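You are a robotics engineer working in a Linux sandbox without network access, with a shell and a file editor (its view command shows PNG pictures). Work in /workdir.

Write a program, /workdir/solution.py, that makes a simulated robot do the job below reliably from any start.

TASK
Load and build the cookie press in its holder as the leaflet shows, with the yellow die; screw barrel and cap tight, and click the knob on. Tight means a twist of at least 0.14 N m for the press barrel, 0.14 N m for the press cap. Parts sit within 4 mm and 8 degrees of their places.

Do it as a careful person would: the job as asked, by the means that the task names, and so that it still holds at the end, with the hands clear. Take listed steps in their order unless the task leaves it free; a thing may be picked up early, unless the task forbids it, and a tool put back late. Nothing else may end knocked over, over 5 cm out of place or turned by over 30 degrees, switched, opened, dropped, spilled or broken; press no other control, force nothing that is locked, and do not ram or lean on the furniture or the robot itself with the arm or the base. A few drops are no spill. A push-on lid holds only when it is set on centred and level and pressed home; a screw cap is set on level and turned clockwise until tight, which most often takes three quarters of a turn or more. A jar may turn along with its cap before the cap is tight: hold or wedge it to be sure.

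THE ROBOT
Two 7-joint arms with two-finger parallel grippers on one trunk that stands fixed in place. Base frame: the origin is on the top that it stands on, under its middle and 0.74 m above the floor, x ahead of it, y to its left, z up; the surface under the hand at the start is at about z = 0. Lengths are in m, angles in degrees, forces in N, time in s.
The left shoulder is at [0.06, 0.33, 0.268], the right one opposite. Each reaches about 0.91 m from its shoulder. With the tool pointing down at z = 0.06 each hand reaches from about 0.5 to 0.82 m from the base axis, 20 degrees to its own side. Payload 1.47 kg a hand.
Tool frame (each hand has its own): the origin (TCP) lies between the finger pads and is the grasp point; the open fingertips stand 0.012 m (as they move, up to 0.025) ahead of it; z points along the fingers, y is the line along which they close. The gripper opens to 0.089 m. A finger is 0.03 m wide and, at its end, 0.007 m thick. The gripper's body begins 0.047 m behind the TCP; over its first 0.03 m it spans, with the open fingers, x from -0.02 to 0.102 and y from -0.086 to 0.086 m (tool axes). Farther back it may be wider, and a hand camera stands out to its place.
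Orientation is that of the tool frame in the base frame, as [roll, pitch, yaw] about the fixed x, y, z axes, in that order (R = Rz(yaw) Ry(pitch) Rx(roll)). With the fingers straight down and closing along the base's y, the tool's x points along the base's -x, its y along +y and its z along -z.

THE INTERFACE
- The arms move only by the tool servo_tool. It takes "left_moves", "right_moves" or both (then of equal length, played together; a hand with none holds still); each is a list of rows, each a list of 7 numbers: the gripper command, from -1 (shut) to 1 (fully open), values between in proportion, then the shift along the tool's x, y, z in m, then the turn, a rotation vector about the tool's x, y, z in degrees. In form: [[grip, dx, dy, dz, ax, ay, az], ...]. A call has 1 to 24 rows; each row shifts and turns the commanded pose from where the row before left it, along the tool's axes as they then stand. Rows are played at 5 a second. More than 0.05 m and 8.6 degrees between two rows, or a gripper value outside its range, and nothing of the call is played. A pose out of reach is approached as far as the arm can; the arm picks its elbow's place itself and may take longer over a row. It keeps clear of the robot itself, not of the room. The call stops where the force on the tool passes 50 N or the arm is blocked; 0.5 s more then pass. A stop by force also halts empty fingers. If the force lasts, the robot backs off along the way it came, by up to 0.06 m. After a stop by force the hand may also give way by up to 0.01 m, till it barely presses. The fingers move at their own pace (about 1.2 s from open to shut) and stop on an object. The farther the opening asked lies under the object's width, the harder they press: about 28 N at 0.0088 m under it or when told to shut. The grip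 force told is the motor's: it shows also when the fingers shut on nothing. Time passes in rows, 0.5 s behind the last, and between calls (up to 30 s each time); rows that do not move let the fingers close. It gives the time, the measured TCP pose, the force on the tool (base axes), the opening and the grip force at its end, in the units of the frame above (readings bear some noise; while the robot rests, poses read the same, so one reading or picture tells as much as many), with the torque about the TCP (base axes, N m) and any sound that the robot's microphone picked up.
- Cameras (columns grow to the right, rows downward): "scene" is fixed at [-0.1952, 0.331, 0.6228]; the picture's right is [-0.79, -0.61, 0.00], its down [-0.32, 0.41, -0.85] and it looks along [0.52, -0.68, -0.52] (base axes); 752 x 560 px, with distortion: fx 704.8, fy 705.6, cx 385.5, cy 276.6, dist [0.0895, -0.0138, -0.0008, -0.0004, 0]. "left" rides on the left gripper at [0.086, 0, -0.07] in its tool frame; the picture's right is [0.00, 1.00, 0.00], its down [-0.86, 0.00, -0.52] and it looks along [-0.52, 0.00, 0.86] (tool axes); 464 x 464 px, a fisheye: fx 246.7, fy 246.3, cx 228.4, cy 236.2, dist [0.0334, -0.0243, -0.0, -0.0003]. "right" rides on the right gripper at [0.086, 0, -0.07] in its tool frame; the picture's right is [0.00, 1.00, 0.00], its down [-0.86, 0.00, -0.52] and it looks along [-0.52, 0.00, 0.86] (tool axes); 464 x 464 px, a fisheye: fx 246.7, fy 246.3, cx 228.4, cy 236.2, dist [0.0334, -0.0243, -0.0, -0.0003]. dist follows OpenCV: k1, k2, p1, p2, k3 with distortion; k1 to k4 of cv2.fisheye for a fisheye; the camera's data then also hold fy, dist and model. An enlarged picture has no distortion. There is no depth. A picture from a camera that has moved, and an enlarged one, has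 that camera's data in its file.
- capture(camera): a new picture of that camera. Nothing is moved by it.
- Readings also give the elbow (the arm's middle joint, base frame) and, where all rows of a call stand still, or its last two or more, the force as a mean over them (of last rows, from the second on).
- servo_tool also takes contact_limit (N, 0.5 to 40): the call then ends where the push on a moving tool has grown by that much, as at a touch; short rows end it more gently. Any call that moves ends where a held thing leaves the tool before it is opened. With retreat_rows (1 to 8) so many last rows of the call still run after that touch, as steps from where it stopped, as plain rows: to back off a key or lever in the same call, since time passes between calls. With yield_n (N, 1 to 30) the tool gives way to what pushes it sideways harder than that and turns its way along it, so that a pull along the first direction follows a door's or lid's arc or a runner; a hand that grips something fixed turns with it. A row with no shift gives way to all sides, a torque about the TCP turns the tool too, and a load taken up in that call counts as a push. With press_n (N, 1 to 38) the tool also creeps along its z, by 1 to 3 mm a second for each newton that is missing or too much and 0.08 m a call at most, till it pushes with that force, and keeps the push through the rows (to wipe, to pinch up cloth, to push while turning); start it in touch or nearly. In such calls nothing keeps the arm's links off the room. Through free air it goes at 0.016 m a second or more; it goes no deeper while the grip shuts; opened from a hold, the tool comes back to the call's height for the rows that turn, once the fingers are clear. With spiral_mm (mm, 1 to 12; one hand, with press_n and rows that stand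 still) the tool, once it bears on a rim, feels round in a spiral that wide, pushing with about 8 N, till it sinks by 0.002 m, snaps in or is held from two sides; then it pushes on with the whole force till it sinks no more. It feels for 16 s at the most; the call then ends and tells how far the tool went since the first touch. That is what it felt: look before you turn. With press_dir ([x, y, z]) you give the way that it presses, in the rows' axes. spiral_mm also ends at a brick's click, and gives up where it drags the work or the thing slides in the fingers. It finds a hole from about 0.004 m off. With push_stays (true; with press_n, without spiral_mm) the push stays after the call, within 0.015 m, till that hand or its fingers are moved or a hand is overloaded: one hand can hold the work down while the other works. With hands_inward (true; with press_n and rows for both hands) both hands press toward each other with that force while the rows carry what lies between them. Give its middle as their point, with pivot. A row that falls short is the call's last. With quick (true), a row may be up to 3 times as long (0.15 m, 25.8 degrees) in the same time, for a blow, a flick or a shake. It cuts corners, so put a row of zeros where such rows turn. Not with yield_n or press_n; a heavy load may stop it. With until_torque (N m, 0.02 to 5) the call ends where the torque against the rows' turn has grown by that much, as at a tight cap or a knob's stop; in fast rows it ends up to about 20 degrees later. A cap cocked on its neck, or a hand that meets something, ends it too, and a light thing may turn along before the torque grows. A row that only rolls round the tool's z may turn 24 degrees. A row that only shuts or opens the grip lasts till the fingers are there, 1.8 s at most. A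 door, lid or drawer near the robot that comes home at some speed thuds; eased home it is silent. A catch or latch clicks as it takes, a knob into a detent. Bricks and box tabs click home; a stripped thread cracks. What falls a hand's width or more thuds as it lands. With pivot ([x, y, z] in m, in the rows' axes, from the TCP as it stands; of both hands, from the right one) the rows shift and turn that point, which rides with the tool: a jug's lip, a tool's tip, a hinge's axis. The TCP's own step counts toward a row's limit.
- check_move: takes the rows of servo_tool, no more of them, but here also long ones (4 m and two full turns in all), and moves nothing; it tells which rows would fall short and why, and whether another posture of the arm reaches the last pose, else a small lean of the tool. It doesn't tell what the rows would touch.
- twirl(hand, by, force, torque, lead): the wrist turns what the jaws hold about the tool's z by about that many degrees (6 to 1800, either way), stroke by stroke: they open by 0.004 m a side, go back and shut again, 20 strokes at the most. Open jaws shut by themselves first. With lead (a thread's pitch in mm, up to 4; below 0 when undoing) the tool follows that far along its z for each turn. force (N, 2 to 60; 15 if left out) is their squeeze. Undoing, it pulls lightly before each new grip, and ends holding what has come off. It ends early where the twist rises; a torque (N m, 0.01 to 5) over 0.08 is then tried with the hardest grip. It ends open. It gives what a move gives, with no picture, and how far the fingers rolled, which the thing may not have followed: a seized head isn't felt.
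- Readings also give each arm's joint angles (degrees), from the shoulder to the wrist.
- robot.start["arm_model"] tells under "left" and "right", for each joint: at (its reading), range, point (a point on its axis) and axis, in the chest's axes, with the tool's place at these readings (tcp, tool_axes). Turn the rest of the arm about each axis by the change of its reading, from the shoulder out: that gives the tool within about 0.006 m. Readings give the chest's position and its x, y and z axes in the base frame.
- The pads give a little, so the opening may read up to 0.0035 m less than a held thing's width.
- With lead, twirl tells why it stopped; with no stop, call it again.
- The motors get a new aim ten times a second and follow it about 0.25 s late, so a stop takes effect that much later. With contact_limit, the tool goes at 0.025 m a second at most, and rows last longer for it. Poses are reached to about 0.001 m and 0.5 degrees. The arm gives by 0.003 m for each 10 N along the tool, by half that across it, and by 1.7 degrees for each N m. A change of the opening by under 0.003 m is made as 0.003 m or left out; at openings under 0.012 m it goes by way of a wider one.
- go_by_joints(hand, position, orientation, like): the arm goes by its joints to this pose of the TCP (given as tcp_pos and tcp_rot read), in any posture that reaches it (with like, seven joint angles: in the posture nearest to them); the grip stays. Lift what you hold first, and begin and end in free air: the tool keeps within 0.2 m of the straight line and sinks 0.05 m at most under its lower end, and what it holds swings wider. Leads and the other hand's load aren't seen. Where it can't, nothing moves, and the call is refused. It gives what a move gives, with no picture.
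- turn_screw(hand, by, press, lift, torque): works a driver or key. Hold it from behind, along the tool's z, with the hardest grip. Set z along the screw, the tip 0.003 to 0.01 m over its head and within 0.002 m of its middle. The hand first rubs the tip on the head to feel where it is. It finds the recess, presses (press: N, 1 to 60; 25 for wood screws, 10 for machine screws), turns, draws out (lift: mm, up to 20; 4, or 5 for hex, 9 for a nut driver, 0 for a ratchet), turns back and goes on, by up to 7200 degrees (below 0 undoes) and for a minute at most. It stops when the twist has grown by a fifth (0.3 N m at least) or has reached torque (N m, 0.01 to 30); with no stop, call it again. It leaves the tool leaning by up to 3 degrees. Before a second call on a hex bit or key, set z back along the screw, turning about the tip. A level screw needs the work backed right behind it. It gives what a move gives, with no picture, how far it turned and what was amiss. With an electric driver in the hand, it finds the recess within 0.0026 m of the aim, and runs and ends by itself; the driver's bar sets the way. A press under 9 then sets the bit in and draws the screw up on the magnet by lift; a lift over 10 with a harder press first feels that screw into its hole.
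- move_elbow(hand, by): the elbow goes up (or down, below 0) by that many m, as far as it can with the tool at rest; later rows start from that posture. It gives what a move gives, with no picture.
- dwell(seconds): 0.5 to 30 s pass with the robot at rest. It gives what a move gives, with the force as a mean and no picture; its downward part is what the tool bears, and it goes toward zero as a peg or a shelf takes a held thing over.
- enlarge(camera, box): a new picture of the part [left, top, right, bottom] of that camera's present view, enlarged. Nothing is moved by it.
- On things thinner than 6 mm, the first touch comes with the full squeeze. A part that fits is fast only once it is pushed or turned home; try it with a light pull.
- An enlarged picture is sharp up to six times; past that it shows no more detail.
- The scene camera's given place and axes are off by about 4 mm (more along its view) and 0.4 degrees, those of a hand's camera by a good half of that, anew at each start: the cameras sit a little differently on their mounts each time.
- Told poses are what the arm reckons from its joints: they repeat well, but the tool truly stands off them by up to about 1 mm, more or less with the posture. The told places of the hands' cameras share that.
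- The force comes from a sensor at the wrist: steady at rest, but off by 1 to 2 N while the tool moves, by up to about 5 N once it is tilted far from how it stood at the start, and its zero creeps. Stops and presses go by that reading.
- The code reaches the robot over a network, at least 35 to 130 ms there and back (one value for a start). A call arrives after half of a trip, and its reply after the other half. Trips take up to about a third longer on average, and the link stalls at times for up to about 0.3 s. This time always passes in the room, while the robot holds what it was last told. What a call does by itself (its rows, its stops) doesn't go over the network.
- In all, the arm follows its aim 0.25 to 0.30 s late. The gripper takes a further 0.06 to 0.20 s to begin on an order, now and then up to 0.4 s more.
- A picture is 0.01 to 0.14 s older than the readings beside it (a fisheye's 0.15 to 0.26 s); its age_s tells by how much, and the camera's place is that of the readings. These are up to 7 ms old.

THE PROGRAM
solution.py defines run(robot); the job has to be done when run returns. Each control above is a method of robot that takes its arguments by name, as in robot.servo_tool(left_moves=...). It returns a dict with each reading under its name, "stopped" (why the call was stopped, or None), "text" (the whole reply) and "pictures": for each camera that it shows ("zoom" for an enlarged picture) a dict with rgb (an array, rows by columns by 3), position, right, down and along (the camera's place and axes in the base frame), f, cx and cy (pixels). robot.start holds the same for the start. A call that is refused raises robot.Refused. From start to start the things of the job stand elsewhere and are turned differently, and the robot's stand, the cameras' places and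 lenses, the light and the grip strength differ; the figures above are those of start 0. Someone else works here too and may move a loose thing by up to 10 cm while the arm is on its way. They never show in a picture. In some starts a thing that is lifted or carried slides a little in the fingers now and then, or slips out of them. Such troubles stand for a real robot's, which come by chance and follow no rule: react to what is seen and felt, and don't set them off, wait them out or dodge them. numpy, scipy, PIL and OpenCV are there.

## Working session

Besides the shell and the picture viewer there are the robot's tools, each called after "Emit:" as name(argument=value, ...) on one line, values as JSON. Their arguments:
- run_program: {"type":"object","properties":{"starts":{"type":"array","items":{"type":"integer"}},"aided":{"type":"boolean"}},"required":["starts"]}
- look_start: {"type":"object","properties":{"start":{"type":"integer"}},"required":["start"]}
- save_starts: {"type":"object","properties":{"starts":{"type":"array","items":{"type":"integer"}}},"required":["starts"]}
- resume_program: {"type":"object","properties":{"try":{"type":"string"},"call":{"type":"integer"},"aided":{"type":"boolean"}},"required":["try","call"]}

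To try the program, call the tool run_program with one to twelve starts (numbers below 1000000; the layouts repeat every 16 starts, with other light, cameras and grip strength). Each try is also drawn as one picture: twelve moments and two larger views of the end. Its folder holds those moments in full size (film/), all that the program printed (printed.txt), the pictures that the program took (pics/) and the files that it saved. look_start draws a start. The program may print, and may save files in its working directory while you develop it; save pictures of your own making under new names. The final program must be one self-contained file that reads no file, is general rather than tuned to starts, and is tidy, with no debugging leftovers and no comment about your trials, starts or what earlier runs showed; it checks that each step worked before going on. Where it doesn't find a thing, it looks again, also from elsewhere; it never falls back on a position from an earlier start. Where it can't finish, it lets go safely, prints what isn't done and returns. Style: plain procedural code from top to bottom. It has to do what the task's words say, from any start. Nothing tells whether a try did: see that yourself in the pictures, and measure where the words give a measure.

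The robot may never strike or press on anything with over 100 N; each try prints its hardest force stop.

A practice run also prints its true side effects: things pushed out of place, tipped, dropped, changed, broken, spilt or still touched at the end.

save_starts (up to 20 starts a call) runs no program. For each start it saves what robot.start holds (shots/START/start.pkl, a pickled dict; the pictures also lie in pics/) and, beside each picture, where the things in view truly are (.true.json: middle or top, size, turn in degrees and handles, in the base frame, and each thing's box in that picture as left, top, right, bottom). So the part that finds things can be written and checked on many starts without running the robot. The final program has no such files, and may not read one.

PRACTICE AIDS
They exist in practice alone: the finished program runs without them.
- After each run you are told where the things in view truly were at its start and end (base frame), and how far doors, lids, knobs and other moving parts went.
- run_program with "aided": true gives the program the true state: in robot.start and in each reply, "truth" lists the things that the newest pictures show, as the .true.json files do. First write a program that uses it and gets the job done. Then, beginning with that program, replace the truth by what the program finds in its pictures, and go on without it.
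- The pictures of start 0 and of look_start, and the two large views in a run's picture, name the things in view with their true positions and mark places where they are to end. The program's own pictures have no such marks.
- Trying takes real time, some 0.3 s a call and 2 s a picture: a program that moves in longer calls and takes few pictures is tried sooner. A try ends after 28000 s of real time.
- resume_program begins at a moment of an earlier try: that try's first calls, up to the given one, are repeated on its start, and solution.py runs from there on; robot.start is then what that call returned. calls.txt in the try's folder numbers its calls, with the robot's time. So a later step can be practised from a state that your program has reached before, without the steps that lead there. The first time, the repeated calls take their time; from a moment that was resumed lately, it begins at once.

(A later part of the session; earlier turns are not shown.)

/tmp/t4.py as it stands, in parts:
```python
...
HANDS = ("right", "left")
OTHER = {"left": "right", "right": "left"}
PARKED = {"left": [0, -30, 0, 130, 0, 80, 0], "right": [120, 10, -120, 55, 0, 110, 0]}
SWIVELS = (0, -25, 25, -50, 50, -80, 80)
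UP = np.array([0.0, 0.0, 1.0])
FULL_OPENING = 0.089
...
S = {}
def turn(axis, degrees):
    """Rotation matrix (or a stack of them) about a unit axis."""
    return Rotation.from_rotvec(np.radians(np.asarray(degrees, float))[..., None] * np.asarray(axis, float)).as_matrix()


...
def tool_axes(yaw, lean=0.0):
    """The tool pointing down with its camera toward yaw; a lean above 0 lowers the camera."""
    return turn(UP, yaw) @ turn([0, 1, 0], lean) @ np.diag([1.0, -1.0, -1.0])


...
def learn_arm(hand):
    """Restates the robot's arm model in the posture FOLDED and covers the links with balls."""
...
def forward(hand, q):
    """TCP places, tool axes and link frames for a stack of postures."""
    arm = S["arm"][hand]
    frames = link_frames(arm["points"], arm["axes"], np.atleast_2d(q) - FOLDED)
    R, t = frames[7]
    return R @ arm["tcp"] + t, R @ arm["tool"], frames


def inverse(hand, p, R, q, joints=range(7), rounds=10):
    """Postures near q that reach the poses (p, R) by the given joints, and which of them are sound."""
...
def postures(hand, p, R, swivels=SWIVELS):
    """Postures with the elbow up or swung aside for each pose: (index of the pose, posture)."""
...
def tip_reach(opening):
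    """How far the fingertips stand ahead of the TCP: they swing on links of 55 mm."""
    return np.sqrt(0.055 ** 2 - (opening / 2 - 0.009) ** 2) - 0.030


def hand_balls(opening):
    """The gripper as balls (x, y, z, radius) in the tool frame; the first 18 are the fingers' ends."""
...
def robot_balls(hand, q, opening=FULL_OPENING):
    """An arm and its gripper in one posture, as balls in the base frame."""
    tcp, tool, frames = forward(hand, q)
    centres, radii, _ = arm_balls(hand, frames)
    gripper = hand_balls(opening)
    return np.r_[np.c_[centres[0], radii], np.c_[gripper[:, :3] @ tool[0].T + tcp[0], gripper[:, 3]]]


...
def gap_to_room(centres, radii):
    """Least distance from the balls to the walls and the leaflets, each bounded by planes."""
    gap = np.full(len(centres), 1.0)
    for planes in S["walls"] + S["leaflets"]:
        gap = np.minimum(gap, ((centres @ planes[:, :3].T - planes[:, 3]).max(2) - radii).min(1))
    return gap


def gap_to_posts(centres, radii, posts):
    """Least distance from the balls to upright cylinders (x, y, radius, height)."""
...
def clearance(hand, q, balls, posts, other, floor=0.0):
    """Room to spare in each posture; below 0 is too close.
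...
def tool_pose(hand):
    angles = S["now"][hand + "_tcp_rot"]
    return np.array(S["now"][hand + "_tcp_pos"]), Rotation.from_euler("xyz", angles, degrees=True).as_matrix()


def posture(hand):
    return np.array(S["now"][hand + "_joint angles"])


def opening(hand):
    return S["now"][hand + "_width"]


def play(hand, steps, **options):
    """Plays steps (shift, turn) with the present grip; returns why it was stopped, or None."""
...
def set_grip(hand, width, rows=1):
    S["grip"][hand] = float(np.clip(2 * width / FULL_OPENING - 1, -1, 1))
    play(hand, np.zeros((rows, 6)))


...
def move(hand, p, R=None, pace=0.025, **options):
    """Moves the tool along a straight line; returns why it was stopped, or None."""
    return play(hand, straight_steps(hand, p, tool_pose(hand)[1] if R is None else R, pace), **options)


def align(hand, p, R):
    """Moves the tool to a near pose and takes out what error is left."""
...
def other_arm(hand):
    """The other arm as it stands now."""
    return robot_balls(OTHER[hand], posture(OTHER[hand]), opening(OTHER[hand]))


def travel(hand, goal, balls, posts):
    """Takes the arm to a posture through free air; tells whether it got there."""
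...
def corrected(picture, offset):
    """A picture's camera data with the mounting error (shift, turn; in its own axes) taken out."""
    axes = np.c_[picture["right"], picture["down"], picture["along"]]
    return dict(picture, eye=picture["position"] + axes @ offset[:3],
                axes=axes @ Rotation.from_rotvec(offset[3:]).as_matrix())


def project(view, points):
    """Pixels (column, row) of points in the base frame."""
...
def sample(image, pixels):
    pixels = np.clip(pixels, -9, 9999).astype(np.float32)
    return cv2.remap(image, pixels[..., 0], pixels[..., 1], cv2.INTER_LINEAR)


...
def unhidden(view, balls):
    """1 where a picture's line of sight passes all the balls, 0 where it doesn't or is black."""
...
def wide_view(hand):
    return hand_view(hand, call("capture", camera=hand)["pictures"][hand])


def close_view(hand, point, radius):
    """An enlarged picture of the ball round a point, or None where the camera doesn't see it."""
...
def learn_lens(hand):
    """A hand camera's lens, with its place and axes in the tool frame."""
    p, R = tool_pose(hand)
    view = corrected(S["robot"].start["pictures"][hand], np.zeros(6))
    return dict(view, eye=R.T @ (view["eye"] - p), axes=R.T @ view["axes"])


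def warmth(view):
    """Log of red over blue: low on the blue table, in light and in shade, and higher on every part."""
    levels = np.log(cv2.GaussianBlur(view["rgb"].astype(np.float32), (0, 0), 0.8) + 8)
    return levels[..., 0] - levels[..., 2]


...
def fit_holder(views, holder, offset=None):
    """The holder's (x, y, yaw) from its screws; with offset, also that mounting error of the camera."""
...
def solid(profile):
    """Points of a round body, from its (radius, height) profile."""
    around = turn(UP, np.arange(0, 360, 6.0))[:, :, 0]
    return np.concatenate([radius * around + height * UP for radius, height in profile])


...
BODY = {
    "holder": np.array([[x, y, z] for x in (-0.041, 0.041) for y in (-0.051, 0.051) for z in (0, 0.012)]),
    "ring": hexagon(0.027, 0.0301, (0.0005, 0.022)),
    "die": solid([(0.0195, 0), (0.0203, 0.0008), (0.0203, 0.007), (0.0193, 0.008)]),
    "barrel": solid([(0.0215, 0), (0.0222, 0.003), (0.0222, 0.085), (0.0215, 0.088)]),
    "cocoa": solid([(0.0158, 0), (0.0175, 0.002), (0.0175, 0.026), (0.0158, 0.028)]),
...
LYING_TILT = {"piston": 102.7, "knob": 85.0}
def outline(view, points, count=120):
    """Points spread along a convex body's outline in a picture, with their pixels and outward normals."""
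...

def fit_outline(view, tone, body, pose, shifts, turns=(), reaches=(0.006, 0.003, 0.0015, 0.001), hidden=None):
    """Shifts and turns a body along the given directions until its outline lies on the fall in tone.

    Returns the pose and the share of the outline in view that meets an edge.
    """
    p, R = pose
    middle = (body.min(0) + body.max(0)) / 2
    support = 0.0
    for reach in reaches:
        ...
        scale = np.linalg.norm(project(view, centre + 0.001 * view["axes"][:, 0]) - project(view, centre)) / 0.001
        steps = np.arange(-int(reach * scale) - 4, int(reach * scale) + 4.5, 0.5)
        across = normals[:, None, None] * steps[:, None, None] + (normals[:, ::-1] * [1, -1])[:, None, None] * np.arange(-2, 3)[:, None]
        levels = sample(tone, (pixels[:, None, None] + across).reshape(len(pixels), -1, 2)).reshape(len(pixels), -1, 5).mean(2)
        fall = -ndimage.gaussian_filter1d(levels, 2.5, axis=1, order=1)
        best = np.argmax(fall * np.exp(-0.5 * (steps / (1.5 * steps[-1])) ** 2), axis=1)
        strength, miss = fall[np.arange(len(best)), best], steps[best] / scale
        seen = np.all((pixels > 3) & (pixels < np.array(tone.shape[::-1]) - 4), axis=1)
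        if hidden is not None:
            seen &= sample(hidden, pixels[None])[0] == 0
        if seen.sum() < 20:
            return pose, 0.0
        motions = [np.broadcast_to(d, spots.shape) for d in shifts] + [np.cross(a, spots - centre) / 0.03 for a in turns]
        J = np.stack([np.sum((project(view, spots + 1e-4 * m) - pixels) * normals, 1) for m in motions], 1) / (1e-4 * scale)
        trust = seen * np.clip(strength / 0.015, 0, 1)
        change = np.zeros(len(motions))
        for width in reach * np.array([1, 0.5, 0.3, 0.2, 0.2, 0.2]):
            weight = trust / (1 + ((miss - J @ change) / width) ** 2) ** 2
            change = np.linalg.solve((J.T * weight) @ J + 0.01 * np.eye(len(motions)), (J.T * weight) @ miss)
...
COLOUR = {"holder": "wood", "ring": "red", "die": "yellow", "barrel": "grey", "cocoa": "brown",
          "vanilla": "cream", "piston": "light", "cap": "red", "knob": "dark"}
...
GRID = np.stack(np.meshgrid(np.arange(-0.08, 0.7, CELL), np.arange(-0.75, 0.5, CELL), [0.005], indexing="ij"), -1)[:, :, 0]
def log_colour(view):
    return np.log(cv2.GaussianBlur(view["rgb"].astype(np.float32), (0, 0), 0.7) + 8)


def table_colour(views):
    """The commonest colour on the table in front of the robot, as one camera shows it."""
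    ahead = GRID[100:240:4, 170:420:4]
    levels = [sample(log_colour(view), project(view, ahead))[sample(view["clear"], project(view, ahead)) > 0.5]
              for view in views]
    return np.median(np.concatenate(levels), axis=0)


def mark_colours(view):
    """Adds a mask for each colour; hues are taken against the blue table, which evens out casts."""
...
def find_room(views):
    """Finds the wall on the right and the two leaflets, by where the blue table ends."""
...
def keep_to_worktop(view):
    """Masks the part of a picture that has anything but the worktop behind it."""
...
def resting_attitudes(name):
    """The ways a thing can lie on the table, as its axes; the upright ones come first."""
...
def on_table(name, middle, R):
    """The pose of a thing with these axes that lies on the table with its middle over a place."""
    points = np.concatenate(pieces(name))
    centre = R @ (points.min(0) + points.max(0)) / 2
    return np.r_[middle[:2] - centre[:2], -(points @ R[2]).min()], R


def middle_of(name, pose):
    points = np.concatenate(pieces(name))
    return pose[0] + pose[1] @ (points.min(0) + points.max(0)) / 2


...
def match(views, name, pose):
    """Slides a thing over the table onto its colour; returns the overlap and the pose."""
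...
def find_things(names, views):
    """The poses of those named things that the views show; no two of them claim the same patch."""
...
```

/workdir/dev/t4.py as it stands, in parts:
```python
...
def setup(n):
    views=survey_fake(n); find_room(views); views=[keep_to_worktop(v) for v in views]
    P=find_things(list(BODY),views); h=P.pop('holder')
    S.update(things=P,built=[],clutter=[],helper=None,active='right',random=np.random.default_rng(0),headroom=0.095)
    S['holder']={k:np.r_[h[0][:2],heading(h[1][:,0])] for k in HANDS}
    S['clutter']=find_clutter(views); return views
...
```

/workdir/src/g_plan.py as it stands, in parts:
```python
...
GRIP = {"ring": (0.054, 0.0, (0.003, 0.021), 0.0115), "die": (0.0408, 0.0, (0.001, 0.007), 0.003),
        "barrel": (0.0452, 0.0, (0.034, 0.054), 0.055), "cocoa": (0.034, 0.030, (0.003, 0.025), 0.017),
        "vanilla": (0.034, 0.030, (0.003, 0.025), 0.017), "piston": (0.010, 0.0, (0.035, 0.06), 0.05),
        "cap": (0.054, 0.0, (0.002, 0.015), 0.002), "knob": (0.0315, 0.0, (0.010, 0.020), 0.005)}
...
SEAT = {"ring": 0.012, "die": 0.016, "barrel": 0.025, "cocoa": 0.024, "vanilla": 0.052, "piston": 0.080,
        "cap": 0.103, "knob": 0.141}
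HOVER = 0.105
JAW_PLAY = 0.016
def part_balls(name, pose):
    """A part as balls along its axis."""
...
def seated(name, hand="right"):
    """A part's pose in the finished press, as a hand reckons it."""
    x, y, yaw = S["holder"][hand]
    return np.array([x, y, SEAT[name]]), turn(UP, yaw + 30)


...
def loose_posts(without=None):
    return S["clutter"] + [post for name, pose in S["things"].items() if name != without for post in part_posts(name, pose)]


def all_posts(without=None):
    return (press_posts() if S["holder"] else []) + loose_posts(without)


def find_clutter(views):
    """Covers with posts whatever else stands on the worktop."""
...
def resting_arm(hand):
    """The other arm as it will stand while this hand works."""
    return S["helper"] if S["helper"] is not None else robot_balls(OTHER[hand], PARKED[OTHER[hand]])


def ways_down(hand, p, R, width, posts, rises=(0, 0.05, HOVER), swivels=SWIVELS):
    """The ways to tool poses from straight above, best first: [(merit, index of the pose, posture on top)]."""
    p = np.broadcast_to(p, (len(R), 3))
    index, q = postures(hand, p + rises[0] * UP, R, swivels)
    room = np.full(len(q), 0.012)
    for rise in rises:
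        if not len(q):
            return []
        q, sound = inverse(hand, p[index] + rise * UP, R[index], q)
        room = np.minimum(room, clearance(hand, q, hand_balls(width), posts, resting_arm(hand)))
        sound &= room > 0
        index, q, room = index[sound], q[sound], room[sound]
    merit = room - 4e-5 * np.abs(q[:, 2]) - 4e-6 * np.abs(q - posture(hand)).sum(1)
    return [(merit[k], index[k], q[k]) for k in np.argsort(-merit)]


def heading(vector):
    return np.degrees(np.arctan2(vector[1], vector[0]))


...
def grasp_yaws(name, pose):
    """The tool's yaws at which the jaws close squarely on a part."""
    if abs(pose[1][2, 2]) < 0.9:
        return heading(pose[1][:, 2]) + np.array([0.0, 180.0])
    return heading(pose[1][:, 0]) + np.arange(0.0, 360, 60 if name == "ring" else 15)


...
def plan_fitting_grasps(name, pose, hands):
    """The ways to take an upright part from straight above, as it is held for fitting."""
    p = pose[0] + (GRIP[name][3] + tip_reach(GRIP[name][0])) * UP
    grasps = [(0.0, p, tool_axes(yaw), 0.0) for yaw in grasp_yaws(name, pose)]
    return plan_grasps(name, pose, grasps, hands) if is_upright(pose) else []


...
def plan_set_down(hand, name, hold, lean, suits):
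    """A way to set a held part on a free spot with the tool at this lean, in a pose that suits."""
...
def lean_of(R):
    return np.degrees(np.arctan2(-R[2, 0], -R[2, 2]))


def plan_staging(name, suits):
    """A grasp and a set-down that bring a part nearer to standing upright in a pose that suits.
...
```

```bash
cd /workdir; cat > src/h_hold.py <<'E'


# ---------------------------------------------------------------- looking round

# Where each hand takes its pictures of the table from, and at which yaws.
LOOKOUTS = {"right": ((0.30, -0.28, 0.32), (150, 90, 0, -90)), "left": ((0.27, -0.02, 0.32), (-170, -90, 0, 90))}


def go(hand, q):
    """Takes an arm, with what it holds, to a posture."""
    balls = hand_balls(opening(hand))
    if S["held"] and hand == S["active"]:
        balls = np.r_[balls, part_balls(*S["held"])]
    return travel(hand, q, balls, all_posts())


def park(hand):
    return np.abs(posture(hand) - PARKED[hand]).max() < 10 or go(hand, PARKED[hand])


def engage(hand):
    """Makes this hand the one that works, with the other out of its way."""
    S["active"] = hand
    return S["helper"] is not None or park(OTHER[hand])


def visit(hand, p, R, swivels=SWIVELS):
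    """Takes the open hand to the best of some poses."""
    ways = ways_down(hand, p, R, FULL_OPENING, all_posts(), rises=(0,), swivels=swivels)
    return bool(ways) and go(hand, ways[0][2])


def picture_table(stray):
    """Pictures of the table by both hands, from places up to stray away from the usual ones."""
    views = []
    for hand in (S["active"], OTHER[S["active"]]):
        place, yaws = LOOKOUTS[hand]
        if engage(hand):
            set_grip(hand, FULL_OPENING)
            for yaw in yaws:
                p = place + stray * S["random"].uniform(-1, 1, 3) * [1, 1, 0]
                if any(visit(hand, p, tool_axes(yaw + aside)[None]) for aside in (0.0, -25.0, 25.0)):
                    views.append(wide_view(hand))
    return views


def read_table(views):
    """Notes where the loose parts and the other things stand."""
    press = np.concatenate([np.zeros((0, 4))] + [part_balls(name, seated(name)) for name in S["built"]])
    for view in views:
        keep_to_worktop(mark_colours(view))
        view["clear"] *= unhidden(view, press)
    S["things"] = find_things([name for name in GRIP if name not in S["built"]], views)
    S["clutter"] = []
    S["clutter"] = find_clutter(views)
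    debug('things', {n: np.round(middle_of(n, p) * 1000).tolist() + [round(p[1][2, 2], 1)] for n, p in S["things"].items()})  # DEBUG


def locate(name):
    """Makes sure that a part's place is known, looking again from other places if it isn't."""
    for stray in (0.0, 0.05, 0.08):
        if name not in S["things"]:
            print("Looking for the", name)
            read_table(picture_table(stray))
    return name in S["things"]


def calibrate(hand, holder):
    """Measures the holder's place and the camera's mounting error together, from four sides."""
    p = np.r_[holder[:2], 0.125]
    R = np.array([tool_axes(yaw) for yaw in np.arange(0.0, 360, 15)])
    choices = {swivel: ways_down(hand, p, R, FULL_OPENING, all_posts(), (-0.07, 0.12, 0), [swivel]) for swivel in SWIVELS}
    swivel = max(SWIVELS, key=lambda s: len(choices[s]) - abs(s) / 10)
    ways = sorted((q for _, _, q in choices[swivel]), key=lambda q: q[6])
    if not (ways and engage(hand)):
        return False
    views = []
    for k in np.linspace(0, len(ways) - 1, 8).astype(int)[1::2]:
        if go(hand, ways[k]):
            views.append(close_view(hand, p * [1, 1, 0.1], 0.08))
    fit = np.r_[holder, S["offset"][hand]]
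    for _ in range(2):
        fit = fit_holder([corrected(view, fit[3:]) for view in views if view], fit[:3], fit[3:])
        if fit is None:
            return False
    S["holder"][hand], S["offset"][hand], S["swivel"][hand] = fit[:3], fit[3:], swivel
    return True


def survey(stray):
    """Finds the room, the holder and the parts, and calibrates both hands."""
    S["headroom"] = 0.27
    views = picture_table(stray)
    if {view["hand"] for view in views} != set(HANDS):
        return False
    S["table"] = {hand: table_colour([view for view in views if view["hand"] == hand]) for hand in HANDS}
    find_room([mark_colours(view) for view in views])
    S["things"] = find_things(list(BODY), [keep_to_worktop(view) for view in views])
    if "holder" not in S["things"]:
        return False
    p, R = S["things"].pop("holder")
    S["holder"] = dict.fromkeys(HANDS, np.r_[p[:2], heading(R[:, 0])])
    S["worktop"] &= np.any(np.abs((GRID - p) @ R[:, :2]) > [0.043, 0.053], axis=2)
    S["headroom"] = 0.095
    if not all(calibrate(hand, S["holder"][hand]) for hand in (S["active"], OTHER[S["active"]])):
        return False
    views = [corrected(view, S["offset"][view["hand"]]) for view in views]
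    read_table([{key: value for key, value in view.items() if key != "cells"} for view in views])
    return True


# ---------------------------------------------------------------- taking and setting down

def tone_of(name, view):
    """A picture in which a part stands out as higher than what is round it."""
    return -log_colour(view).mean(2) if name == "knob" else warmth(view)


def look_closely(hand, name, pose, margin):
    return close_view(hand, middle_of(name, pose), np.linalg.norm(np.ptp(BODY[name], axis=0)) / 2 + margin)


def inspect(hand, name, expected):
    """A part's exact pose on the table, from a close look at where it should be; None if it isn't there."""
    view = look_closely(hand, name, expected, 0.04 if name == "piston" else 0.02)
    if view is None:
        return None
    keep_to_worktop(mark_colours(view))
    tone = tone_of(name, view)
    for attitudes in ([expected[1]], resting_attitudes(name)):
        tries = [match([view], name, on_table(name, middle_of(name, expected), R)) for R in attitudes]
        fits = []
        for score, pose in sorted(tries, key=lambda t: -t[0])[:3]:
            turns = [UP] if name == "ring" or abs(pose[1][2, 2]) < 0.9 else []
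            pose, support = fit_outline(view, tone, BODY[name], pose, np.eye(3)[:2], turns)
            fits.append((support * (score > 0.4), pose))
            debug('inspect', name, 'score %.2f support %.2f' % (score, support), np.round(middle_of(name, pose) * 1000, 1), 'up %.1f' % pose[1][2, 2])  # DEBUG
        support, pose = max(fits, key=lambda fit: fit[0])
        draw(view, name, pose, 'inspect')  # DEBUG
        if support > 0.55:
            return pose
    return None


def holds(hand, name):
    """Whether the jaws are shut on something as wide as this part."""
    return -0.004 < opening(hand) - GRIP[name][0] < 0.008 and S["now"][hand + "_finger_force"] > 0.8


def tool_for(pose, hold):
    """The tool's pose that gives a part, held in this way, this pose."""
    R = pose[1] @ hold[1].T
    return pose[0] - R @ hold[0], R


def held_pose(hand):
    p, R = tool_pose(hand)
    return p + R @ S["held"][1][0], R @ S["held"][1][1]


def rise(hand, height):
    return move(hand, tool_pose(hand)[0] + height * UP)


def let_go(hand, width, height=HOVER):
    S["held"] = None
    set_grip(hand, width)
    rise(hand, height)


def still_holds(hand):
    """Whether the part is still in the jaws; if it isn't, they open and it counts as lost."""
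    if S["held"] and not holds(hand, S["held"][0]):
        print("The", S["held"][0], "has slipped out")
        S["held"] = None
        S["grip"][hand] = 0.0
    return S["held"] is not None


def pick(name, plan):
    """Takes a part off the table. If that fails, the part's place is corrected or forgotten."""
    hand = plan["hand"]
    debug('pick', name, hand, 'lean %.0f' % lean_of(S["things"][name][1] @ plan["hold"][1].T), np.round(plan["q"]))  # DEBUG
    if not (engage(hand) and go(hand, plan["q"])):
        return False
    set_grip(hand, FULL_OPENING)
    expected = S["things"].pop(name)
    pose = inspect(hand, name, expected)
    if pose is None:
        return False
    swing = Rotation.from_matrix(pose[1] @ expected[1].T).magnitude()
    if np.linalg.norm(middle_of(name, pose) - middle_of(name, expected)) > 0.008 or swing > 0.2:
        S["things"][name] = pose
        return False
    p, R = tool_for(pose, plan["hold"])
    set_grip(hand, plan["width"])
    align(hand, p + HOVER * UP, R)
    if not move(hand, p, R, pace=0.005, contact_limit=4):
        align(hand, p, R)
        set_grip(hand, GRIP[name][1])
        state(hand, 'gripped')  # DEBUG
        if holds(hand, name):
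            S["held"] = name, plan["hold"]
            move(hand, p + HOVER * UP, R)
            return still_holds(hand)
        set_grip(hand, plan["width"])
    state(hand, 'missed')  # DEBUG
    print("Missed the", name)
    move(hand, p + HOVER * UP, R)
    return False


def check_hold(hand):
    """Looks how the held part sits in the jaws; returns how far it has slid and turned in them."""
    name, hold = S["held"]
    p, R = tool_pose(hand)
    expected = held_pose(hand)
    view = look_closely(hand, name, expected, 0.015)
    pose, support = fit_outline(view, tone_of(name, view), BODY[name], expected, [R[:, 0], R[:, 2]], [R[:, 1]])
    slid = R.T @ (middle_of(name, pose) - middle_of(name, expected))
    turned = Rotation.from_matrix(pose[1] @ expected[1].T).as_rotvec(degrees=True) @ R[:, 1]
    debug('hold', name, 'slid', np.round(slid * 1000, 2), 'turned %.1f support %.2f' % (turned, support))  # DEBUG
    draw(view, name, pose, 'hold')  # DEBUG
    return slid, turned


def set_down(hand, lean, suits):
    """Sets the held part on a free spot, with the tool at this lean."""
    name, hold = S["held"]
    plan = plan_set_down(hand, name, hold, lean, suits)
    if plan is None or not go(hand, plan["q"]) or not still_holds(hand):
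        return False
    check_hold(hand)
    move(hand, plan["p"] + 0.025 * UP, plan["R"])
    move(hand, plan["p"] - 0.003 * UP, plan["R"], pace=0.002, contact_limit=2)
    state(hand, 'set down %.1f' % ((tool_pose(hand)[0] - plan["p"])[2] * 1000))  # DEBUG
    if still_holds(hand):
        S["things"][name] = on_table(name, middle_of(name, plan["pose"]), settled(name, plan["pose"][1]))
    let_go(hand, GRIP[name][0] + JAW_PLAY)
    return True


def settled(name, R):
    """The attitude in which a part that was set down with these axes comes to rest."""
    if abs(R[2, 2]) < 0.9:
        return turn(UP, heading(R[:, 2]) + 90) @ turn([1, 0, 0], LYING_TILT.get(name, 90.0))
    upright = R[2, 2] > 0 or name in ("barrel", "cocoa", "vanilla")
    return turn(UP, heading(R[:, 0])) @ turn([1, 0, 0], 0.0 if upright else 180.0)


def stage(name, suits):
    """Moves a part toward a pose that suits; where it is boxed in, its nearest neighbour is moved instead."""
    middle = middle_of(name, S["things"][name])
    for part in sorted(S["things"], key=lambda n: np.linalg.norm(middle_of(n, S["things"][n]) - middle))[:2]:
        wanted = suits if part == name else lambda pose: True
        plan = plan_staging(part, wanted)
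        if plan:
            if pick(part, plan):
                set_down(plan["hand"], plan["lean"], wanted)
            return
    S["things"].pop(name)


def make_ready(name, suits):
    """Brings a part to stand in a pose that suits."""
    for _ in range(8):
        if S["held"] or not locate(name):
            return False
        if suits(S["things"][name]):
            return True
        stage(name, suits)
    return False
E
cat > src/i_build.py <<'E'


# ---------------------------------------------------------------- building the press

# For each part, the height of the edge that it has to pass, and how far down its underside is carried.
WAY_IN = {"ring": (0.021, 0.012), "die": (0.034, 0.0315), "barrel": (0.034, 0.031), "cocoa": (0.113, 0.098),
          "vanilla": (0.113, 0.098), "piston": (0.113, 0.080), "cap": (0.150, 0.112), "knob": (0.168, 0.160)}
# For each part, a circle (radius, height) on its top that shows from above once it is in place.
IN_VIEW = {"ring": (0.0245, 0.034), "die": (0.015, 0.024), "cocoa": (0.01, 0.052), "vanilla": (0.01, 0.080),
           "piston": (0.014, 0.0895), "cap": (0.02, 0.119), "knob": (0.012, 0.165)}
FEEL_ROUND = [np.zeros(3)] + [r * R[:, 0] for r in (0.0015, 0.003) for R in turn(UP, np.arange(0.0, 360, 60) + r * 2e4)]
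TIGHT = 0.3
LIFT = 0.018


def grip_height(name):
    """How far the TCP is above the underside of a part that is held for fitting."""
    return GRIP[name][3] + tip_reach(GRIP[name][0])


def clearing_height(name):
    return max(WAY_IN[name][0] + 0.05, HOVER)


def free_stroke(hand, name, q):
    """How far the hand can turn clockwise at the height for screwing, from the posture on top."""
    p, R, _ = forward(hand, q)
    p[0, 2] = SEAT[name] + grip_height(name)
    q, balls = q[None], hand_balls(GRIP[name][0] + JAW_PLAY)
    for stroke in range(0, 201, 20):
        q, sound = inverse(hand, p, turn(UP, -float(stroke)) @ R, q)
        wrapped = stroke and abs(q[0, 6] - roll) > 90
        if wrapped or not sound[0] or clearance(hand, q, balls, loose_posts(), resting_arm(hand))[0] < 0:
            return stroke - 20
        roll = q[0, 6]
    return 200


def plan_station(hand, name):
    """The posture above the press from which a part goes in, with plain table behind it for the camera."""
    p, axes = seated(name, hand)
    R = np.array([tool_axes(yaw) for yaw in grasp_yaws(name, (p, axes))])
    low, top = WAY_IN[name][1], clearing_height(name)
    p[2] = low + grip_height(name)
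    plans = []
    for swivels in ([S["swivel"][hand]], SWIVELS):
        for merit, k, q in ways_down(hand, p, R, GRIP[name][0] + JAW_PLAY, loose_posts(name), (0, top - low), swivels):
            eye = p + (top - low) * UP + R[k] @ S["lens"][hand]["eye"]
            middle = middle_of(name, (np.r_[p[:2], top], axes))
            behind = (eye + (middle - eye) * eye[2] / (eye[2] - middle[2]))[None, None]
            plain = min(gap_to_posts(behind, np.zeros(1), all_posts(name) + feet())[0], gap_to_room(behind, np.zeros(1))[0])
            stroke = free_stroke(hand, name, q) if name in ("barrel", "cap") else 200
            if stroke >= 60:
                plans.append((merit + 0.15 * min(plain, 0.08) + 5e-5 * stroke, q, R[k], stroke))
        if plans:
            return max(plans, key=lambda plan: plan[0])[1:]
    return None


def feet():
    return [(*foot[:2], 0.07, 0.3) for foot in [S["arm"][hand]["foot"] for hand in HANDS] + [np.zeros(3)]]


def underside(hand):
    return held_pose(hand)[0][2]


def lower_in(hand, centre, R):
    """Lowers the held part into the press; where it catches on an edge, it is tried a little aside."""
    name, hold = S["held"]
    edge, low = WAY_IN[name]
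    bears = name not in ("cocoa", "vanilla")
    for aside in FEEL_ROUND:
        p = np.r_[centre[:2], 0] + aside - R @ hold[0]
        if underside(hand) < edge:
            rise(hand, edge + 0.004 - underside(hand))
        if underside(hand) > edge + 0.03:
            move(hand, p + (edge + 0.025) * UP, R)
        align(hand, p + max(edge + 0.004, underside(hand)) * UP, R)
        move(hand, p + (low - 0.004 * bears) * UP, R, pace=0.002, contact_limit=3)
        state(hand, 'lowered %s to %.1f' % (name, underside(hand) * 1000))  # DEBUG
        if not still_holds(hand):
            return False
        if underside(hand) < low + 0.002:
            return True
    return False


def twist(hand):
    return S["now"][hand + "_torque"][2]


def screw(hand, name, R, stroke):
    """Screws the held part down stroke by stroke; tells whether it ends tight and at its right height."""
    width, axis = GRIP[name][0] + 0.01, seated(name, hand)[0][:2]
    for _ in range(1500 // stroke + 2):
        set_grip(hand, width)
        back = (heading(R[:, 0]) - heading(tool_pose(hand)[1][:, 0]) + 90) % 360 - 90
        play(hand, [[0, 0, 0, 0, 0, -back / 10]] * 10 if back > 8 else [])
        align(hand, np.r_[axis, tool_pose(hand)[0][2]], R)
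        zero = twist(hand)
        set_grip(hand, 0.0)
        stopped = play(hand, [[0, 0, 0, 0, 0, 10]] * (stroke // 10 - 2), press_n=4, until_torque=0.14)
        state(hand, 'stroke %.1f' % (underside(hand) * 1000))  # DEBUG
        for _ in range(10 if stopped or twist(hand) - zero > 0.12 else 0):
            if twist(hand) - zero > TIGHT:
                break
            play(hand, [[0, 0, 0, 0, 0, 2]])
            state(hand, '  step')  # DEBUG
        if twist(hand) - zero > 0.8 * TIGHT:
            return abs(underside(hand) - SEAT[name]) < 0.003
    return False


def is_in_place(hand, name):
    """Looks down into the press for the part's colour where its top should be."""
    centre = seated(name, hand)[0] * [1, 1, 0]
    R = np.array([tool_axes(yaw) for yaw in np.arange(0.0, 360, 20)])
    set_grip(hand, FULL_OPENING)
    if not visit(hand, centre + (clearing_height(name) + 0.03) * UP - R @ S["lens"][hand]["eye"] * [1, 1, 0], R):
        return False
    view = mark_colours(close_view(hand, centre + IN_VIEW[name][1] * UP, 0.045))
    pixels = project(view, centre + solid([IN_VIEW[name]]))[None]
    share = sample(view["grey" if name == "piston" else COLOUR[name]], pixels).mean()
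    debug('in place', name, '%.2f' % share)  # DEBUG
    draw(view, name, seated(name, hand), 'place')  # DEBUG
    return share > 0.6


def fitting_plans(name, pose):
    return plan_fitting_grasps(name, pose, [hand for hand in HANDS if plan_station(hand, name)])


def put_back(hand):
    """Sets down again a part that couldn't be fitted."""
    if still_holds(hand):
        name = S["held"][0]
        rise(hand, max(0.0, clearing_height(name) - underside(hand)))
        set_down(hand, 0.0, lambda pose: True)


def fit(name):
    """One try at fetching a part and fitting it."""
    if not make_ready(name, lambda pose: fitting_plans(name, pose)):
        return False
    plan = fitting_plans(name, S["things"][name])[0]
    hand = plan["hand"]
    q, R, stroke = plan_station(hand, name)
    if not pick(name, plan):
        return False
    debug('station', np.round(q), stroke)  # DEBUG
    if not (go(hand, q) and still_holds(hand)):
        put_back(hand)
        return False
    check_hold(hand)
    if not lower_in(hand, seated(name, hand)[0], R):
        put_back(hand)
        return False
    done = name not in ("barrel", "cap") or screw(hand, name, R, stroke)
    let_go(hand, GRIP[name][0] + JAW_PLAY, clearing_height(name) - WAY_IN[name][1])
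    S["built"].append(name)
    if not (done and (name == "barrel" or is_in_place(hand, name))):
        S["built"].pop()
    return name in S["built"]


# ---------------------------------------------------------------- the knob

# The knob needs a harder push than the dough under the piston can bear. So one hand lifts the rod,
# the other, the helper, holds it from the side, and the first then presses the knob on.
ROD_TOP = 0.150
HELPER_HEIGHT = 0.139
HELPER_STANDOFF = 0.07


def rod_pinch(hand):
    """The TCP's place for pinching the top of the rod."""
    return np.r_[S["holder"][hand][:2], ROD_TOP - 0.009 + tip_reach(0.01)]


def away_from_rod(balls):
    """An arm's balls without those of the fingers at the rod, which the other hand has to come close to."""
    return balls[np.linalg.norm(balls[:, :3] - np.r_[S["holder"]["right"][:2], ROD_TOP], axis=1) > 0.06]


def plan_handover(hand):
    """Poses in which this hand holds the rod from above and the other one from the side, best first."""
    helper, plans = OTHER[hand], []
    R = np.array([tool_axes(yaw, -90.0) for yaw in np.arange(0.0, 360, 15)])
    p = np.r_[S["holder"][helper][:2], HELPER_HEIGHT] - 0.01 * R[:, :, 2]
    index, q = postures(helper, p, R)
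    start, sound = inverse(helper, (p - HELPER_STANDOFF * R[:, :, 2])[index], R[index], q)
    for k, holding, standing in zip(index[sound], q[sound], start[sound]):
        S["helper"] = away_from_rod(robot_balls(helper, holding, 0.03))
        axes = tool_axes(heading(-R[k, :, 2]))
        for merit, _, above in ways_down(hand, rod_pinch(hand) + LIFT * UP, axes[None], 0.03, loose_posts("knob"), (0, 0.06))[:1]:
            builder = away_from_rod(robot_balls(hand, inverse(hand, rod_pinch(hand) + LIFT * UP, axes[None], above[None])[0][0], 0.01))
            room = clearance(helper, [holding, standing], hand_balls(0.03), loose_posts(), builder).min()
            if room > 0:
                plans.append({"merit": merit + min(room, 0.012) - 4e-5 * abs(holding[2]), "hand": hand, "q": above, "R": axes,
                              "helper": S["helper"], "standing": standing, "grip": (p[k], R[k])})
    S["helper"] = None
    return sorted(plans, key=lambda plan: -plan["merit"])


def knob_grasps(plan, pose):
    """The ways to take the knob while the helper holds the rod."""
    helper, S["helper"] = S["helper"], plan["helper"]
    plans = plan_fitting_grasps("knob", pose, [plan["hand"]])
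    S["helper"] = helper
    return plans


def hand_rod_over(plan):
    """Lifts the piston off the dough and leaves its rod in the helper's jaws, with the top end free."""
    hand, helper = plan["hand"], OTHER[plan["hand"]]
    if not engage(hand):
        return False
    set_grip(hand, 0.03)
    set_grip(helper, 0.03)
    S["helper"] = plan["helper"]
    if not (go(hand, plan["q"]) and go(helper, plan["standing"])):
        return False
    align(hand, rod_pinch(hand) + 0.03 * UP, plan["R"])
    if move(hand, rod_pinch(hand), plan["R"], pace=0.002, contact_limit=3):
        return False
    set_grip(hand, 0.0)
    state(hand, 'rod pinched')  # DEBUG
    if not holds(hand, "piston") or move(hand, rod_pinch(hand) + LIFT * UP, plan["R"], pace=0.003, contact_limit=5):
        return False
    state(hand, 'rod lifted')  # DEBUG
    p, R = plan["grip"]
    align(helper, p - 0.05 * R[:, 2], R)
    snap(helper, np.r_[S["holder"][helper][:2], 0.145])  # DEBUG
    if move(helper, p, R, pace=0.004, contact_limit=4):
        state(helper, 'helper stopped')  # DEBUG
        return False
    align(helper, p, R)
    state(helper, 'helper in')  # DEBUG
    set_grip(helper, 0.0)
    state(helper, 'helper shut')  # DEBUG
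    if not holds(helper, "piston"):
        return False
    set_grip(hand, 0.03)
    rise(hand, 0.06)
    state(helper, 'helper alone')  # DEBUG
    snap(hand, np.r_[S["holder"][hand][:2], 0.16])  # DEBUG
    return holds(helper, "piston")


def press_knob(plan):
    """Fetches the knob and presses it onto the held rod till it clicks."""
    hand = plan["hand"]
    grasps = knob_grasps(plan, S["things"]["knob"])
    if not (grasps and pick("knob", grasps[0]) and go(hand, plan["q"]) and still_holds(hand)):
        return False
    check_hold(hand)
    if not lower_in(hand, seated("knob", hand)[0], plan["R"]):
        return False
    for force in (14, 18, 22, 26):
        play(hand, np.zeros((8, 6)), press_n=force)
        state(hand, 'press %.1f' % (underside(hand) * 1000))  # DEBUG
        state(OTHER[hand], '   helper')  # DEBUG
        if "snap" in str(S["now"].get("heard")):
            return True
    return False


def withdraw_helper(plan):
    helper = OTHER[plan["hand"]]
    p, R = plan["grip"]
    set_grip(helper, 0.03)
    if np.linalg.norm(tool_pose(helper)[0] - p) < HELPER_STANDOFF:
        move(helper, p - HELPER_STANDOFF * R[:, 2], R)


def fit_knob():
    """One try at clicking the knob on."""
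    plans = sorted(plan_handover("right")[:6] + plan_handover("left")[:6], key=lambda plan: -plan["merit"])
    if not (plans and make_ready("knob", lambda pose: any(knob_grasps(plan, pose) for plan in plans))):
        return False
    plan = next(plan for plan in plans if knob_grasps(plan, S["things"]["knob"]))
    hand = plan["hand"]
    debug('handover', hand, np.round(plan["q"]), np.round(plan["standing"]), plan["merit"])  # DEBUG
    clicked = hand_rod_over(plan) and press_knob(plan)
    if clicked:
        rise(hand, 0.004)
        withdraw_helper(plan)
        move(hand, tool_pose(hand)[0] - (LIFT + 0.004) * UP, pace=0.0015, contact_limit=2)
        state(hand, 'knob down %.1f' % (underside(hand) * 1000))  # DEBUG
        let_go(hand, GRIP["knob"][0] + JAW_PLAY, 0.08)
        S["built"].append("knob")
    else:
        if S["held"]:
            rise(hand, 0.04)
        withdraw_helper(plan)
        if not S["held"]:
            let_go(hand, 0.03, 0.04)
    S["helper"] = None
    engage(hand)
    put_back(hand)
    if clicked and not is_in_place(hand, "knob"):
        S["built"].pop()
    return "knob" in S["built"]


# ---------------------------------------------------------------- the job

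def run(robot):
    S.clear()
    S.update(robot=robot, now=robot.start, grip=dict.fromkeys(HANDS, 1.0), random=np.random.default_rng(0),
             offset=dict.fromkeys(HANDS, np.zeros(6)), swivel={}, active="right", helper=None, held=None,
             holder={}, things={}, clutter=[], built=[], leaflets=[])
    S["arm"] = {hand: learn_arm(hand) for hand in HANDS}
    S["lens"] = {hand: learn_lens(hand) for hand in HANDS}
    # Until the wall has been seen, the right arm goes no farther toward it than it stands now.
    balls = other_arm("left")
    S["walls"] = [np.array([[0, 1, 0, (balls[:, 1] - balls[:, 3]).min() - 0.02]])]
    try:
        if any(survey(stray) for stray in (0.0, 0.05, 0.08)):
            for name in GRIP:
                debug('====', name, S["now"]["time_s"])  # DEBUG
                if not any(fit_knob() if name == "knob" else fit(name) for _ in range(TRIES)):
                    break
    except robot.Refused as refusal:
        print("Refused:", refusal)
    put_back(S["active"])
    for hand in (S["active"], OTHER[S["active"]]):
        park(hand)
    missing = [name for name in GRIP if name not in S["built"]]
    print("Not fitted: " + ", ".join(missing) if missing else "The press is built.")
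E
cat > src/z_debug.py <<'E'


TRIES = 3
np.set_printoptions(precision=4, suppress=True, linewidth=200)


def debug(*a):
    print('[%d]' % S.get('calls', 0), *a)


def state(h, tag=''):
    r = S['now']
    debug(tag, h[0], r[h + '_tcp_pos'], 'yaw', r[h + '_tcp_rot'][2], 'F', r[h + '_wrist_force'], 'Tz', r[h + '_torque'][2], 'w', r[h + '_width'], r[h + '_finger_force'], (r['stopped'] or '')[:90], r.get('heard') or '')


def draw(view, name, pose, tag):
    im = view['rgb'][:, :, ::-1].copy()
    im[view['clear'] == 0] = im[view['clear'] == 0] * 0.8 + np.array([0, 40, 0])
    _, px, _ = outline(view, BODY[name] @ pose[1].T + pose[0])
    for u in px[::2]:
        cv2.circle(im, tuple(np.round(u * 8).astype(int)), 8, (0, 255, 0), -1, cv2.LINE_AA, 3)
    cv2.imwrite('d%03d_%s_%s.jpg' % (S.get('calls', 0), tag, name), im)
    import pickle
    pickle.dump({'view': {k: v for k, v in view.items() if k in ('eye', 'axes', 'f', 'fy', 'cx', 'cy', 'model', 'dist', 'hand')}, 'clear': view['clear'] > 0.5, 'name': name, 'pose': pose,
                 'tool': tool_pose(view['hand']), 'held': S['held'], 'table': S['table'], 'rgb': view['rgb']}, open('d%03d_%s_%s.pkl' % (S.get('calls', 0), tag, name), 'wb'))


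def snap(hand, point):
    view = close_view(hand, point, 0.04)
    if view is not None:
        draw(view, 'cap', seated('cap', hand), 'snap')


_call = call


def call(control, **arguments):
    S['calls'] = S.get('calls', 0) + 1
    reply = _call(control, **arguments)
    if reply.get('heard') and 'snap' not in str(reply.get('heard')):
        debug('HEARD', reply['heard'])
    if reply.get('stopped') and 'as much as was asked' not in reply['stopped']:
        debug('STOPPED', control, reply['stopped'][:200])
    return reply
E
python3 - <<'E'
s=open('src/e_fit.py').read()
s=s.replace(", hidden=None):","):").replace('''        if hidden is not None:
            seen &= sample(hidden, pixels[None])[0] == 0
''','''        seen &= sample(view["clear"], pixels[None])[0] > 0.5
''')
open('src/e_fit.py','w').write(s)
s=open('src/g_plan.py').read()
s=s.replace('''        room = np.minimum(room, clearance(hand, q, hand_balls(width), posts, resting_arm(hand)))
''','''        balls = hand_balls(FULL_OPENING if rise == HOVER else width)
        room = np.minimum(room, clearance(hand, q, balls, posts, resting_arm(hand)))
''')
open('src/g_plan.py','w').write(s)
E
cat src/*.py > solution.py; python3 -m pyflakes solution.py 2>&1 | head; python3 -c "import ast;ast.parse(open('solution.py').read())"
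cat > dev/t5.py <<'E'
exec(open('/workdir/dev/t4.py').read().split("if __name__")[0])
for n in (16,18,22,24,26,27):
    setup(n); S['swivel']={}; S['held']=None
    for hand in HANDS:
        p = np.r_[S['holder'][hand][:2], 0.125]
        R = np.array([tool_axes(yaw) for yaw in np.arange(0.0, 360, 15)])
        choices = {swivel: ways_down(hand, p, R, FULL_OPENING, all_posts(), (-0.07, 0.12, 0), [swivel]) for swivel in SWIVELS}
        S['swivel'][hand]=max(SWIVELS, key=lambda s: len(choices[s]) - abs(s) / 10)
        print(n,hand,{s:len(c) for s,c in choices.items()})
    for name in list(GRIP)[:-1]:
        t0=time.time(); r=[plan_station(h,name) for h in HANDS]
        print('  ',name,[None if x is None else (round(x[0][2]),round(heading(x[1][:,0])),x[2]) for x in r],'%.1fs'%(time.time()-t0))
        S['things'].pop(name); S['built'].append(name)
    for hand in HANDS:
        t0=time.time(); pl=plan_handover(hand); print('  handover',hand,len(pl),[(round(p['merit']*1000),round(heading(p['R'][:,0])),round(p['q'][2]),round(p['standing'][2])) for p in pl[:4]],'%.1fs'%(time.time()-t0))
E
cat src/*.py dev/t5.py > /tmp/t5.py; time python3 /tmp/t5.py
```

```text
python3.13: No module named pyflakes
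16 right {0: 23, -25: 0, 25: 22, -50: 0, 50: 22, -80: 0, 80: 22}
16 left {0: 23, -25: 0, 25: 23, -50: 0, 50: 22, -80: 0, 80: 22}
   ring [(0, 90, 200), (0, 90, 200)] 0.0s
   die [(0, 15, 200), (0, 15, 200)] 0.1s
   barrel [(0, 75, 200), (0, 30, 200)] 1.6s
   cocoa [(0, 15, 200), (0, 75, 200)] 0.1s
   vanilla [(0, 15, 200), (0, 75, 200)] 0.1s
   piston [(0, 30, 200), (0, 90, 200)] 0.1s
   cap [(0, 60, 200), (0, 90, 200)] 1.6s
  handover right 0 [] 0.5s
  handover left 0 [] 0.6s
18 right {0: 22, -25: 22, 25: 23, -50: 0, 50: 23, -80: 0, 80: 0}
18 left {0: 22, -25: 0, 25: 23, -50: 0, 50: 22, -80: 0, 80: 22}
   ring [(0, -90, 200), (0, 30, 200)] 0.0s
   die [(0, 0, 200), (0, 0, 200)] 0.1s
   barrel [(0, 15, 180), (0, 15, 200)] 1.5s
   cocoa [(0, 45, 200), (0, 60, 200)] 0.1s
   vanilla [(0, 45, 200), (0, 90, 200)] 0.1s
   piston [(0, 45, 200), (0, 90, 200)] 0.1s
   cap [(0, 45, 200), (0, 90, 200)] 1.4s
  handover right 0 [] 0.4s
  handover left 0 [] 0.7s
22 right {0: 0, -25: 0, 25: 0, -50: 0, 50: 22, -80: 0, 80: 22}
22 left {0: 22, -25: 0, 25: 22, -50: 0, 50: 22, -80: 0, 80: 23}
   ring [(41, 90, 200), (0, 90, 200)] 0.0s
   die [(42, 90, 200), (0, 90, 200)] 0.1s
   barrel [(41, 90, 200), (0, 90, 200)] 1.5s
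   cocoa [(42, 15, 200), (0, 75, 200)] 0.1s
   vanilla [(42, 15, 200), (0, 75, 200)] 0.1s
   piston [(41, 15, 200), (0, 90, 200)] 0.1s
   cap [(40, 75, 200), (0, 90, 200)] 1.4s
  handover right 0 [] 0.5s
  handover left 0 [] 0.6s
24 right {0: 0, -25: 0, 25: 0, -50: 0, 50: 22, -80: 0, 80: 0}
24 left {0: 23, -25: 0, 25: 22, -50: 0, 50: 22, -80: 0, 80: 22}
   ring [None, (0, -30, 200)] 0.0s
   die [(39, 0, 200), (0, 0, 200)] 0.1s
   barrel [(20, 0, 160), (0, 0, 200)] 2.0s
   cocoa [(40, 120, 200), (0, -135, 200)] 0.1s
   vanilla [(40, 120, 200), (0, -135, 200)] 0.1s
   piston [(38, 90, 200), (0, 90, 200)] 0.1s
   cap [(37, 90, 200), (0, 90, 200)] 1.4s
  handover right 0 [] 0.4s
  handover left 0 [] 0.5s
26 right {0: 0, -25: 0, 25: 0, -50: 0, 50: 22, -80: 0, 80: 0}
26 left {0: 23, -25: 0, 25: 22, -50: 0, 50: 22, -80: 0, 80: 22}
   ring [(39, -90, 200), (0, 30, 200)] 0.0s
   die [(41, 0, 200), (0, 0, 200)] 0.1s
   barrel [(40, 0, 160), (0, 0, 200)] 1.6s
   cocoa [(41, 0, 200), (0, 15, 200)] 0.1s
   vanilla [(41, 0, 200), (0, 15, 200)] 0.1s
   piston [(39, 0, 200), (0, 15, 200)] 0.1s
   cap [(39, 90, 200), (0, 90, 200)] 1.5s
  handover right 0 [] 0.5s
  handover left 0 [] 0.6s
27 right {0: 0, -25: 0, 25: 22, -50: 0, 50: 22, -80: 0, 80: 0}
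27 left {0: 22, -25: 0, 25: 23, -50: 0, 50: 22, -80: 0, 80: 23}
   ring [(21, 90, 200), (0, 90, 200)] 0.0s
   die [(22, 0, 200), (0, 0, 200)] 0.1s
   barrel [(21, 0, 160), (0, 0, 200)] 1.5s
   cocoa [(22, 0, 200), (0, 0, 200)] 0.1s
   vanilla [(22, 0, 200), (0, 0, 200)] 0.1s
   piston [(21, 0, 200), (0, 0, 200)] 0.1s
   cap [(21, 90, 200), (0, 90, 200)] 1.4s
  handover right 0 [] 0.5s
  handover left 0 [] 0.6s
real	0m49.674s
user	0m49.494s
sys	0m0.736s
```

```bash
cd /workdir; sed -i 's/axes = tool_axes(heading(-R\[k, :, 2\]))/axes = tool_axes(heading(R[k, :, 2]))/' src/i_build.py
cat > dev/t5.py <<'E'
exec(open('/workdir/dev/t4.py').read().split("if __name__")[0])
for n in (16,18,22,24,26,27):
    setup(n); S['swivel']={}; S['held']=None
    for name in list(GRIP)[:-1]:
        S['things'].pop(name); S['built'].append(name)
    for hand in HANDS:
        t0=time.time(); pl=plan_handover(hand); print(n,'  handover',hand,len(pl),[(round(p['merit']*1000),round(heading(p['R'][:,0])),round(p['q'][2]),round(p['standing'][2]),len(knob_grasps(p,S['things']['knob']))) for p in pl[:5]],'%.1fs'%(time.time()-t0))
E
cat src/*.py dev/t5.py > /tmp/t5.py; time python3 /tmp/t5.py
```

```text
16   handover right 17 [(21, -90, 22, -4, 0), (21, -105, 22, -4, 0), (21, -120, 22, -4, 0), (20, -75, 22, -28, 0), (20, -90, 22, -30, 0)] 1.0s
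16   handover left 2 [(10, -60, 83, -21, 0), (1, -105, 83, -48, 0)] 1.0s
18   handover right 16 [(22, -90, 0, -2, 115), (22, -105, 0, -3, 109), (22, -120, 0, -3, 103), (21, -105, 0, -29, 109), (21, -105, 0, 23, 109)] 1.1s
18   handover left 4 [(18, -75, 49, -45, 0), (8, -60, 49, -44, 0), (7, -90, 80, -46, 0), (7, -45, 49, -42, 0)] 1.0s
22   handover right 13 [(20, -105, 43, -6, 0), (20, -120, 43, -5, 0), (19, -90, 43, -31, 0), (19, -105, 43, -31, 0), (19, -105, 43, 20, 0)] 1.0s
22   handover left 0 [] 0.9s
24   handover right 7 [(21, -105, 21, -5, 0), (21, -120, 21, -5, 0), (20, -90, 21, -30, 0), (20, -105, 21, -31, 0), (20, -120, 21, -30, 0)] 0.9s
24   handover left 0 [] 0.8s
26   handover right 11 [(20, -105, 42, -6, 29), (20, -120, 42, -5, 27), (19, -105, 42, -32, 29), (19, -120, 42, -30, 27), (19, -120, 42, 20, 27)] 1.1s
26   handover left 0 [] 0.9s
27   handover right 8 [(21, -105, 22, -5, 0), (21, -120, 22, -4, 0), (20, -90, 22, -30, 0), (20, -105, 22, -30, 0), (20, -105, 22, 21, 0)] 0.9s
27   handover left 0 [] 0.9s
real	0m32.977s
user	0m33.026s
sys	0m0.734s
```

```bash
cd /workdir; cat src/*.py > solution.py
```

```text
(no output)
```

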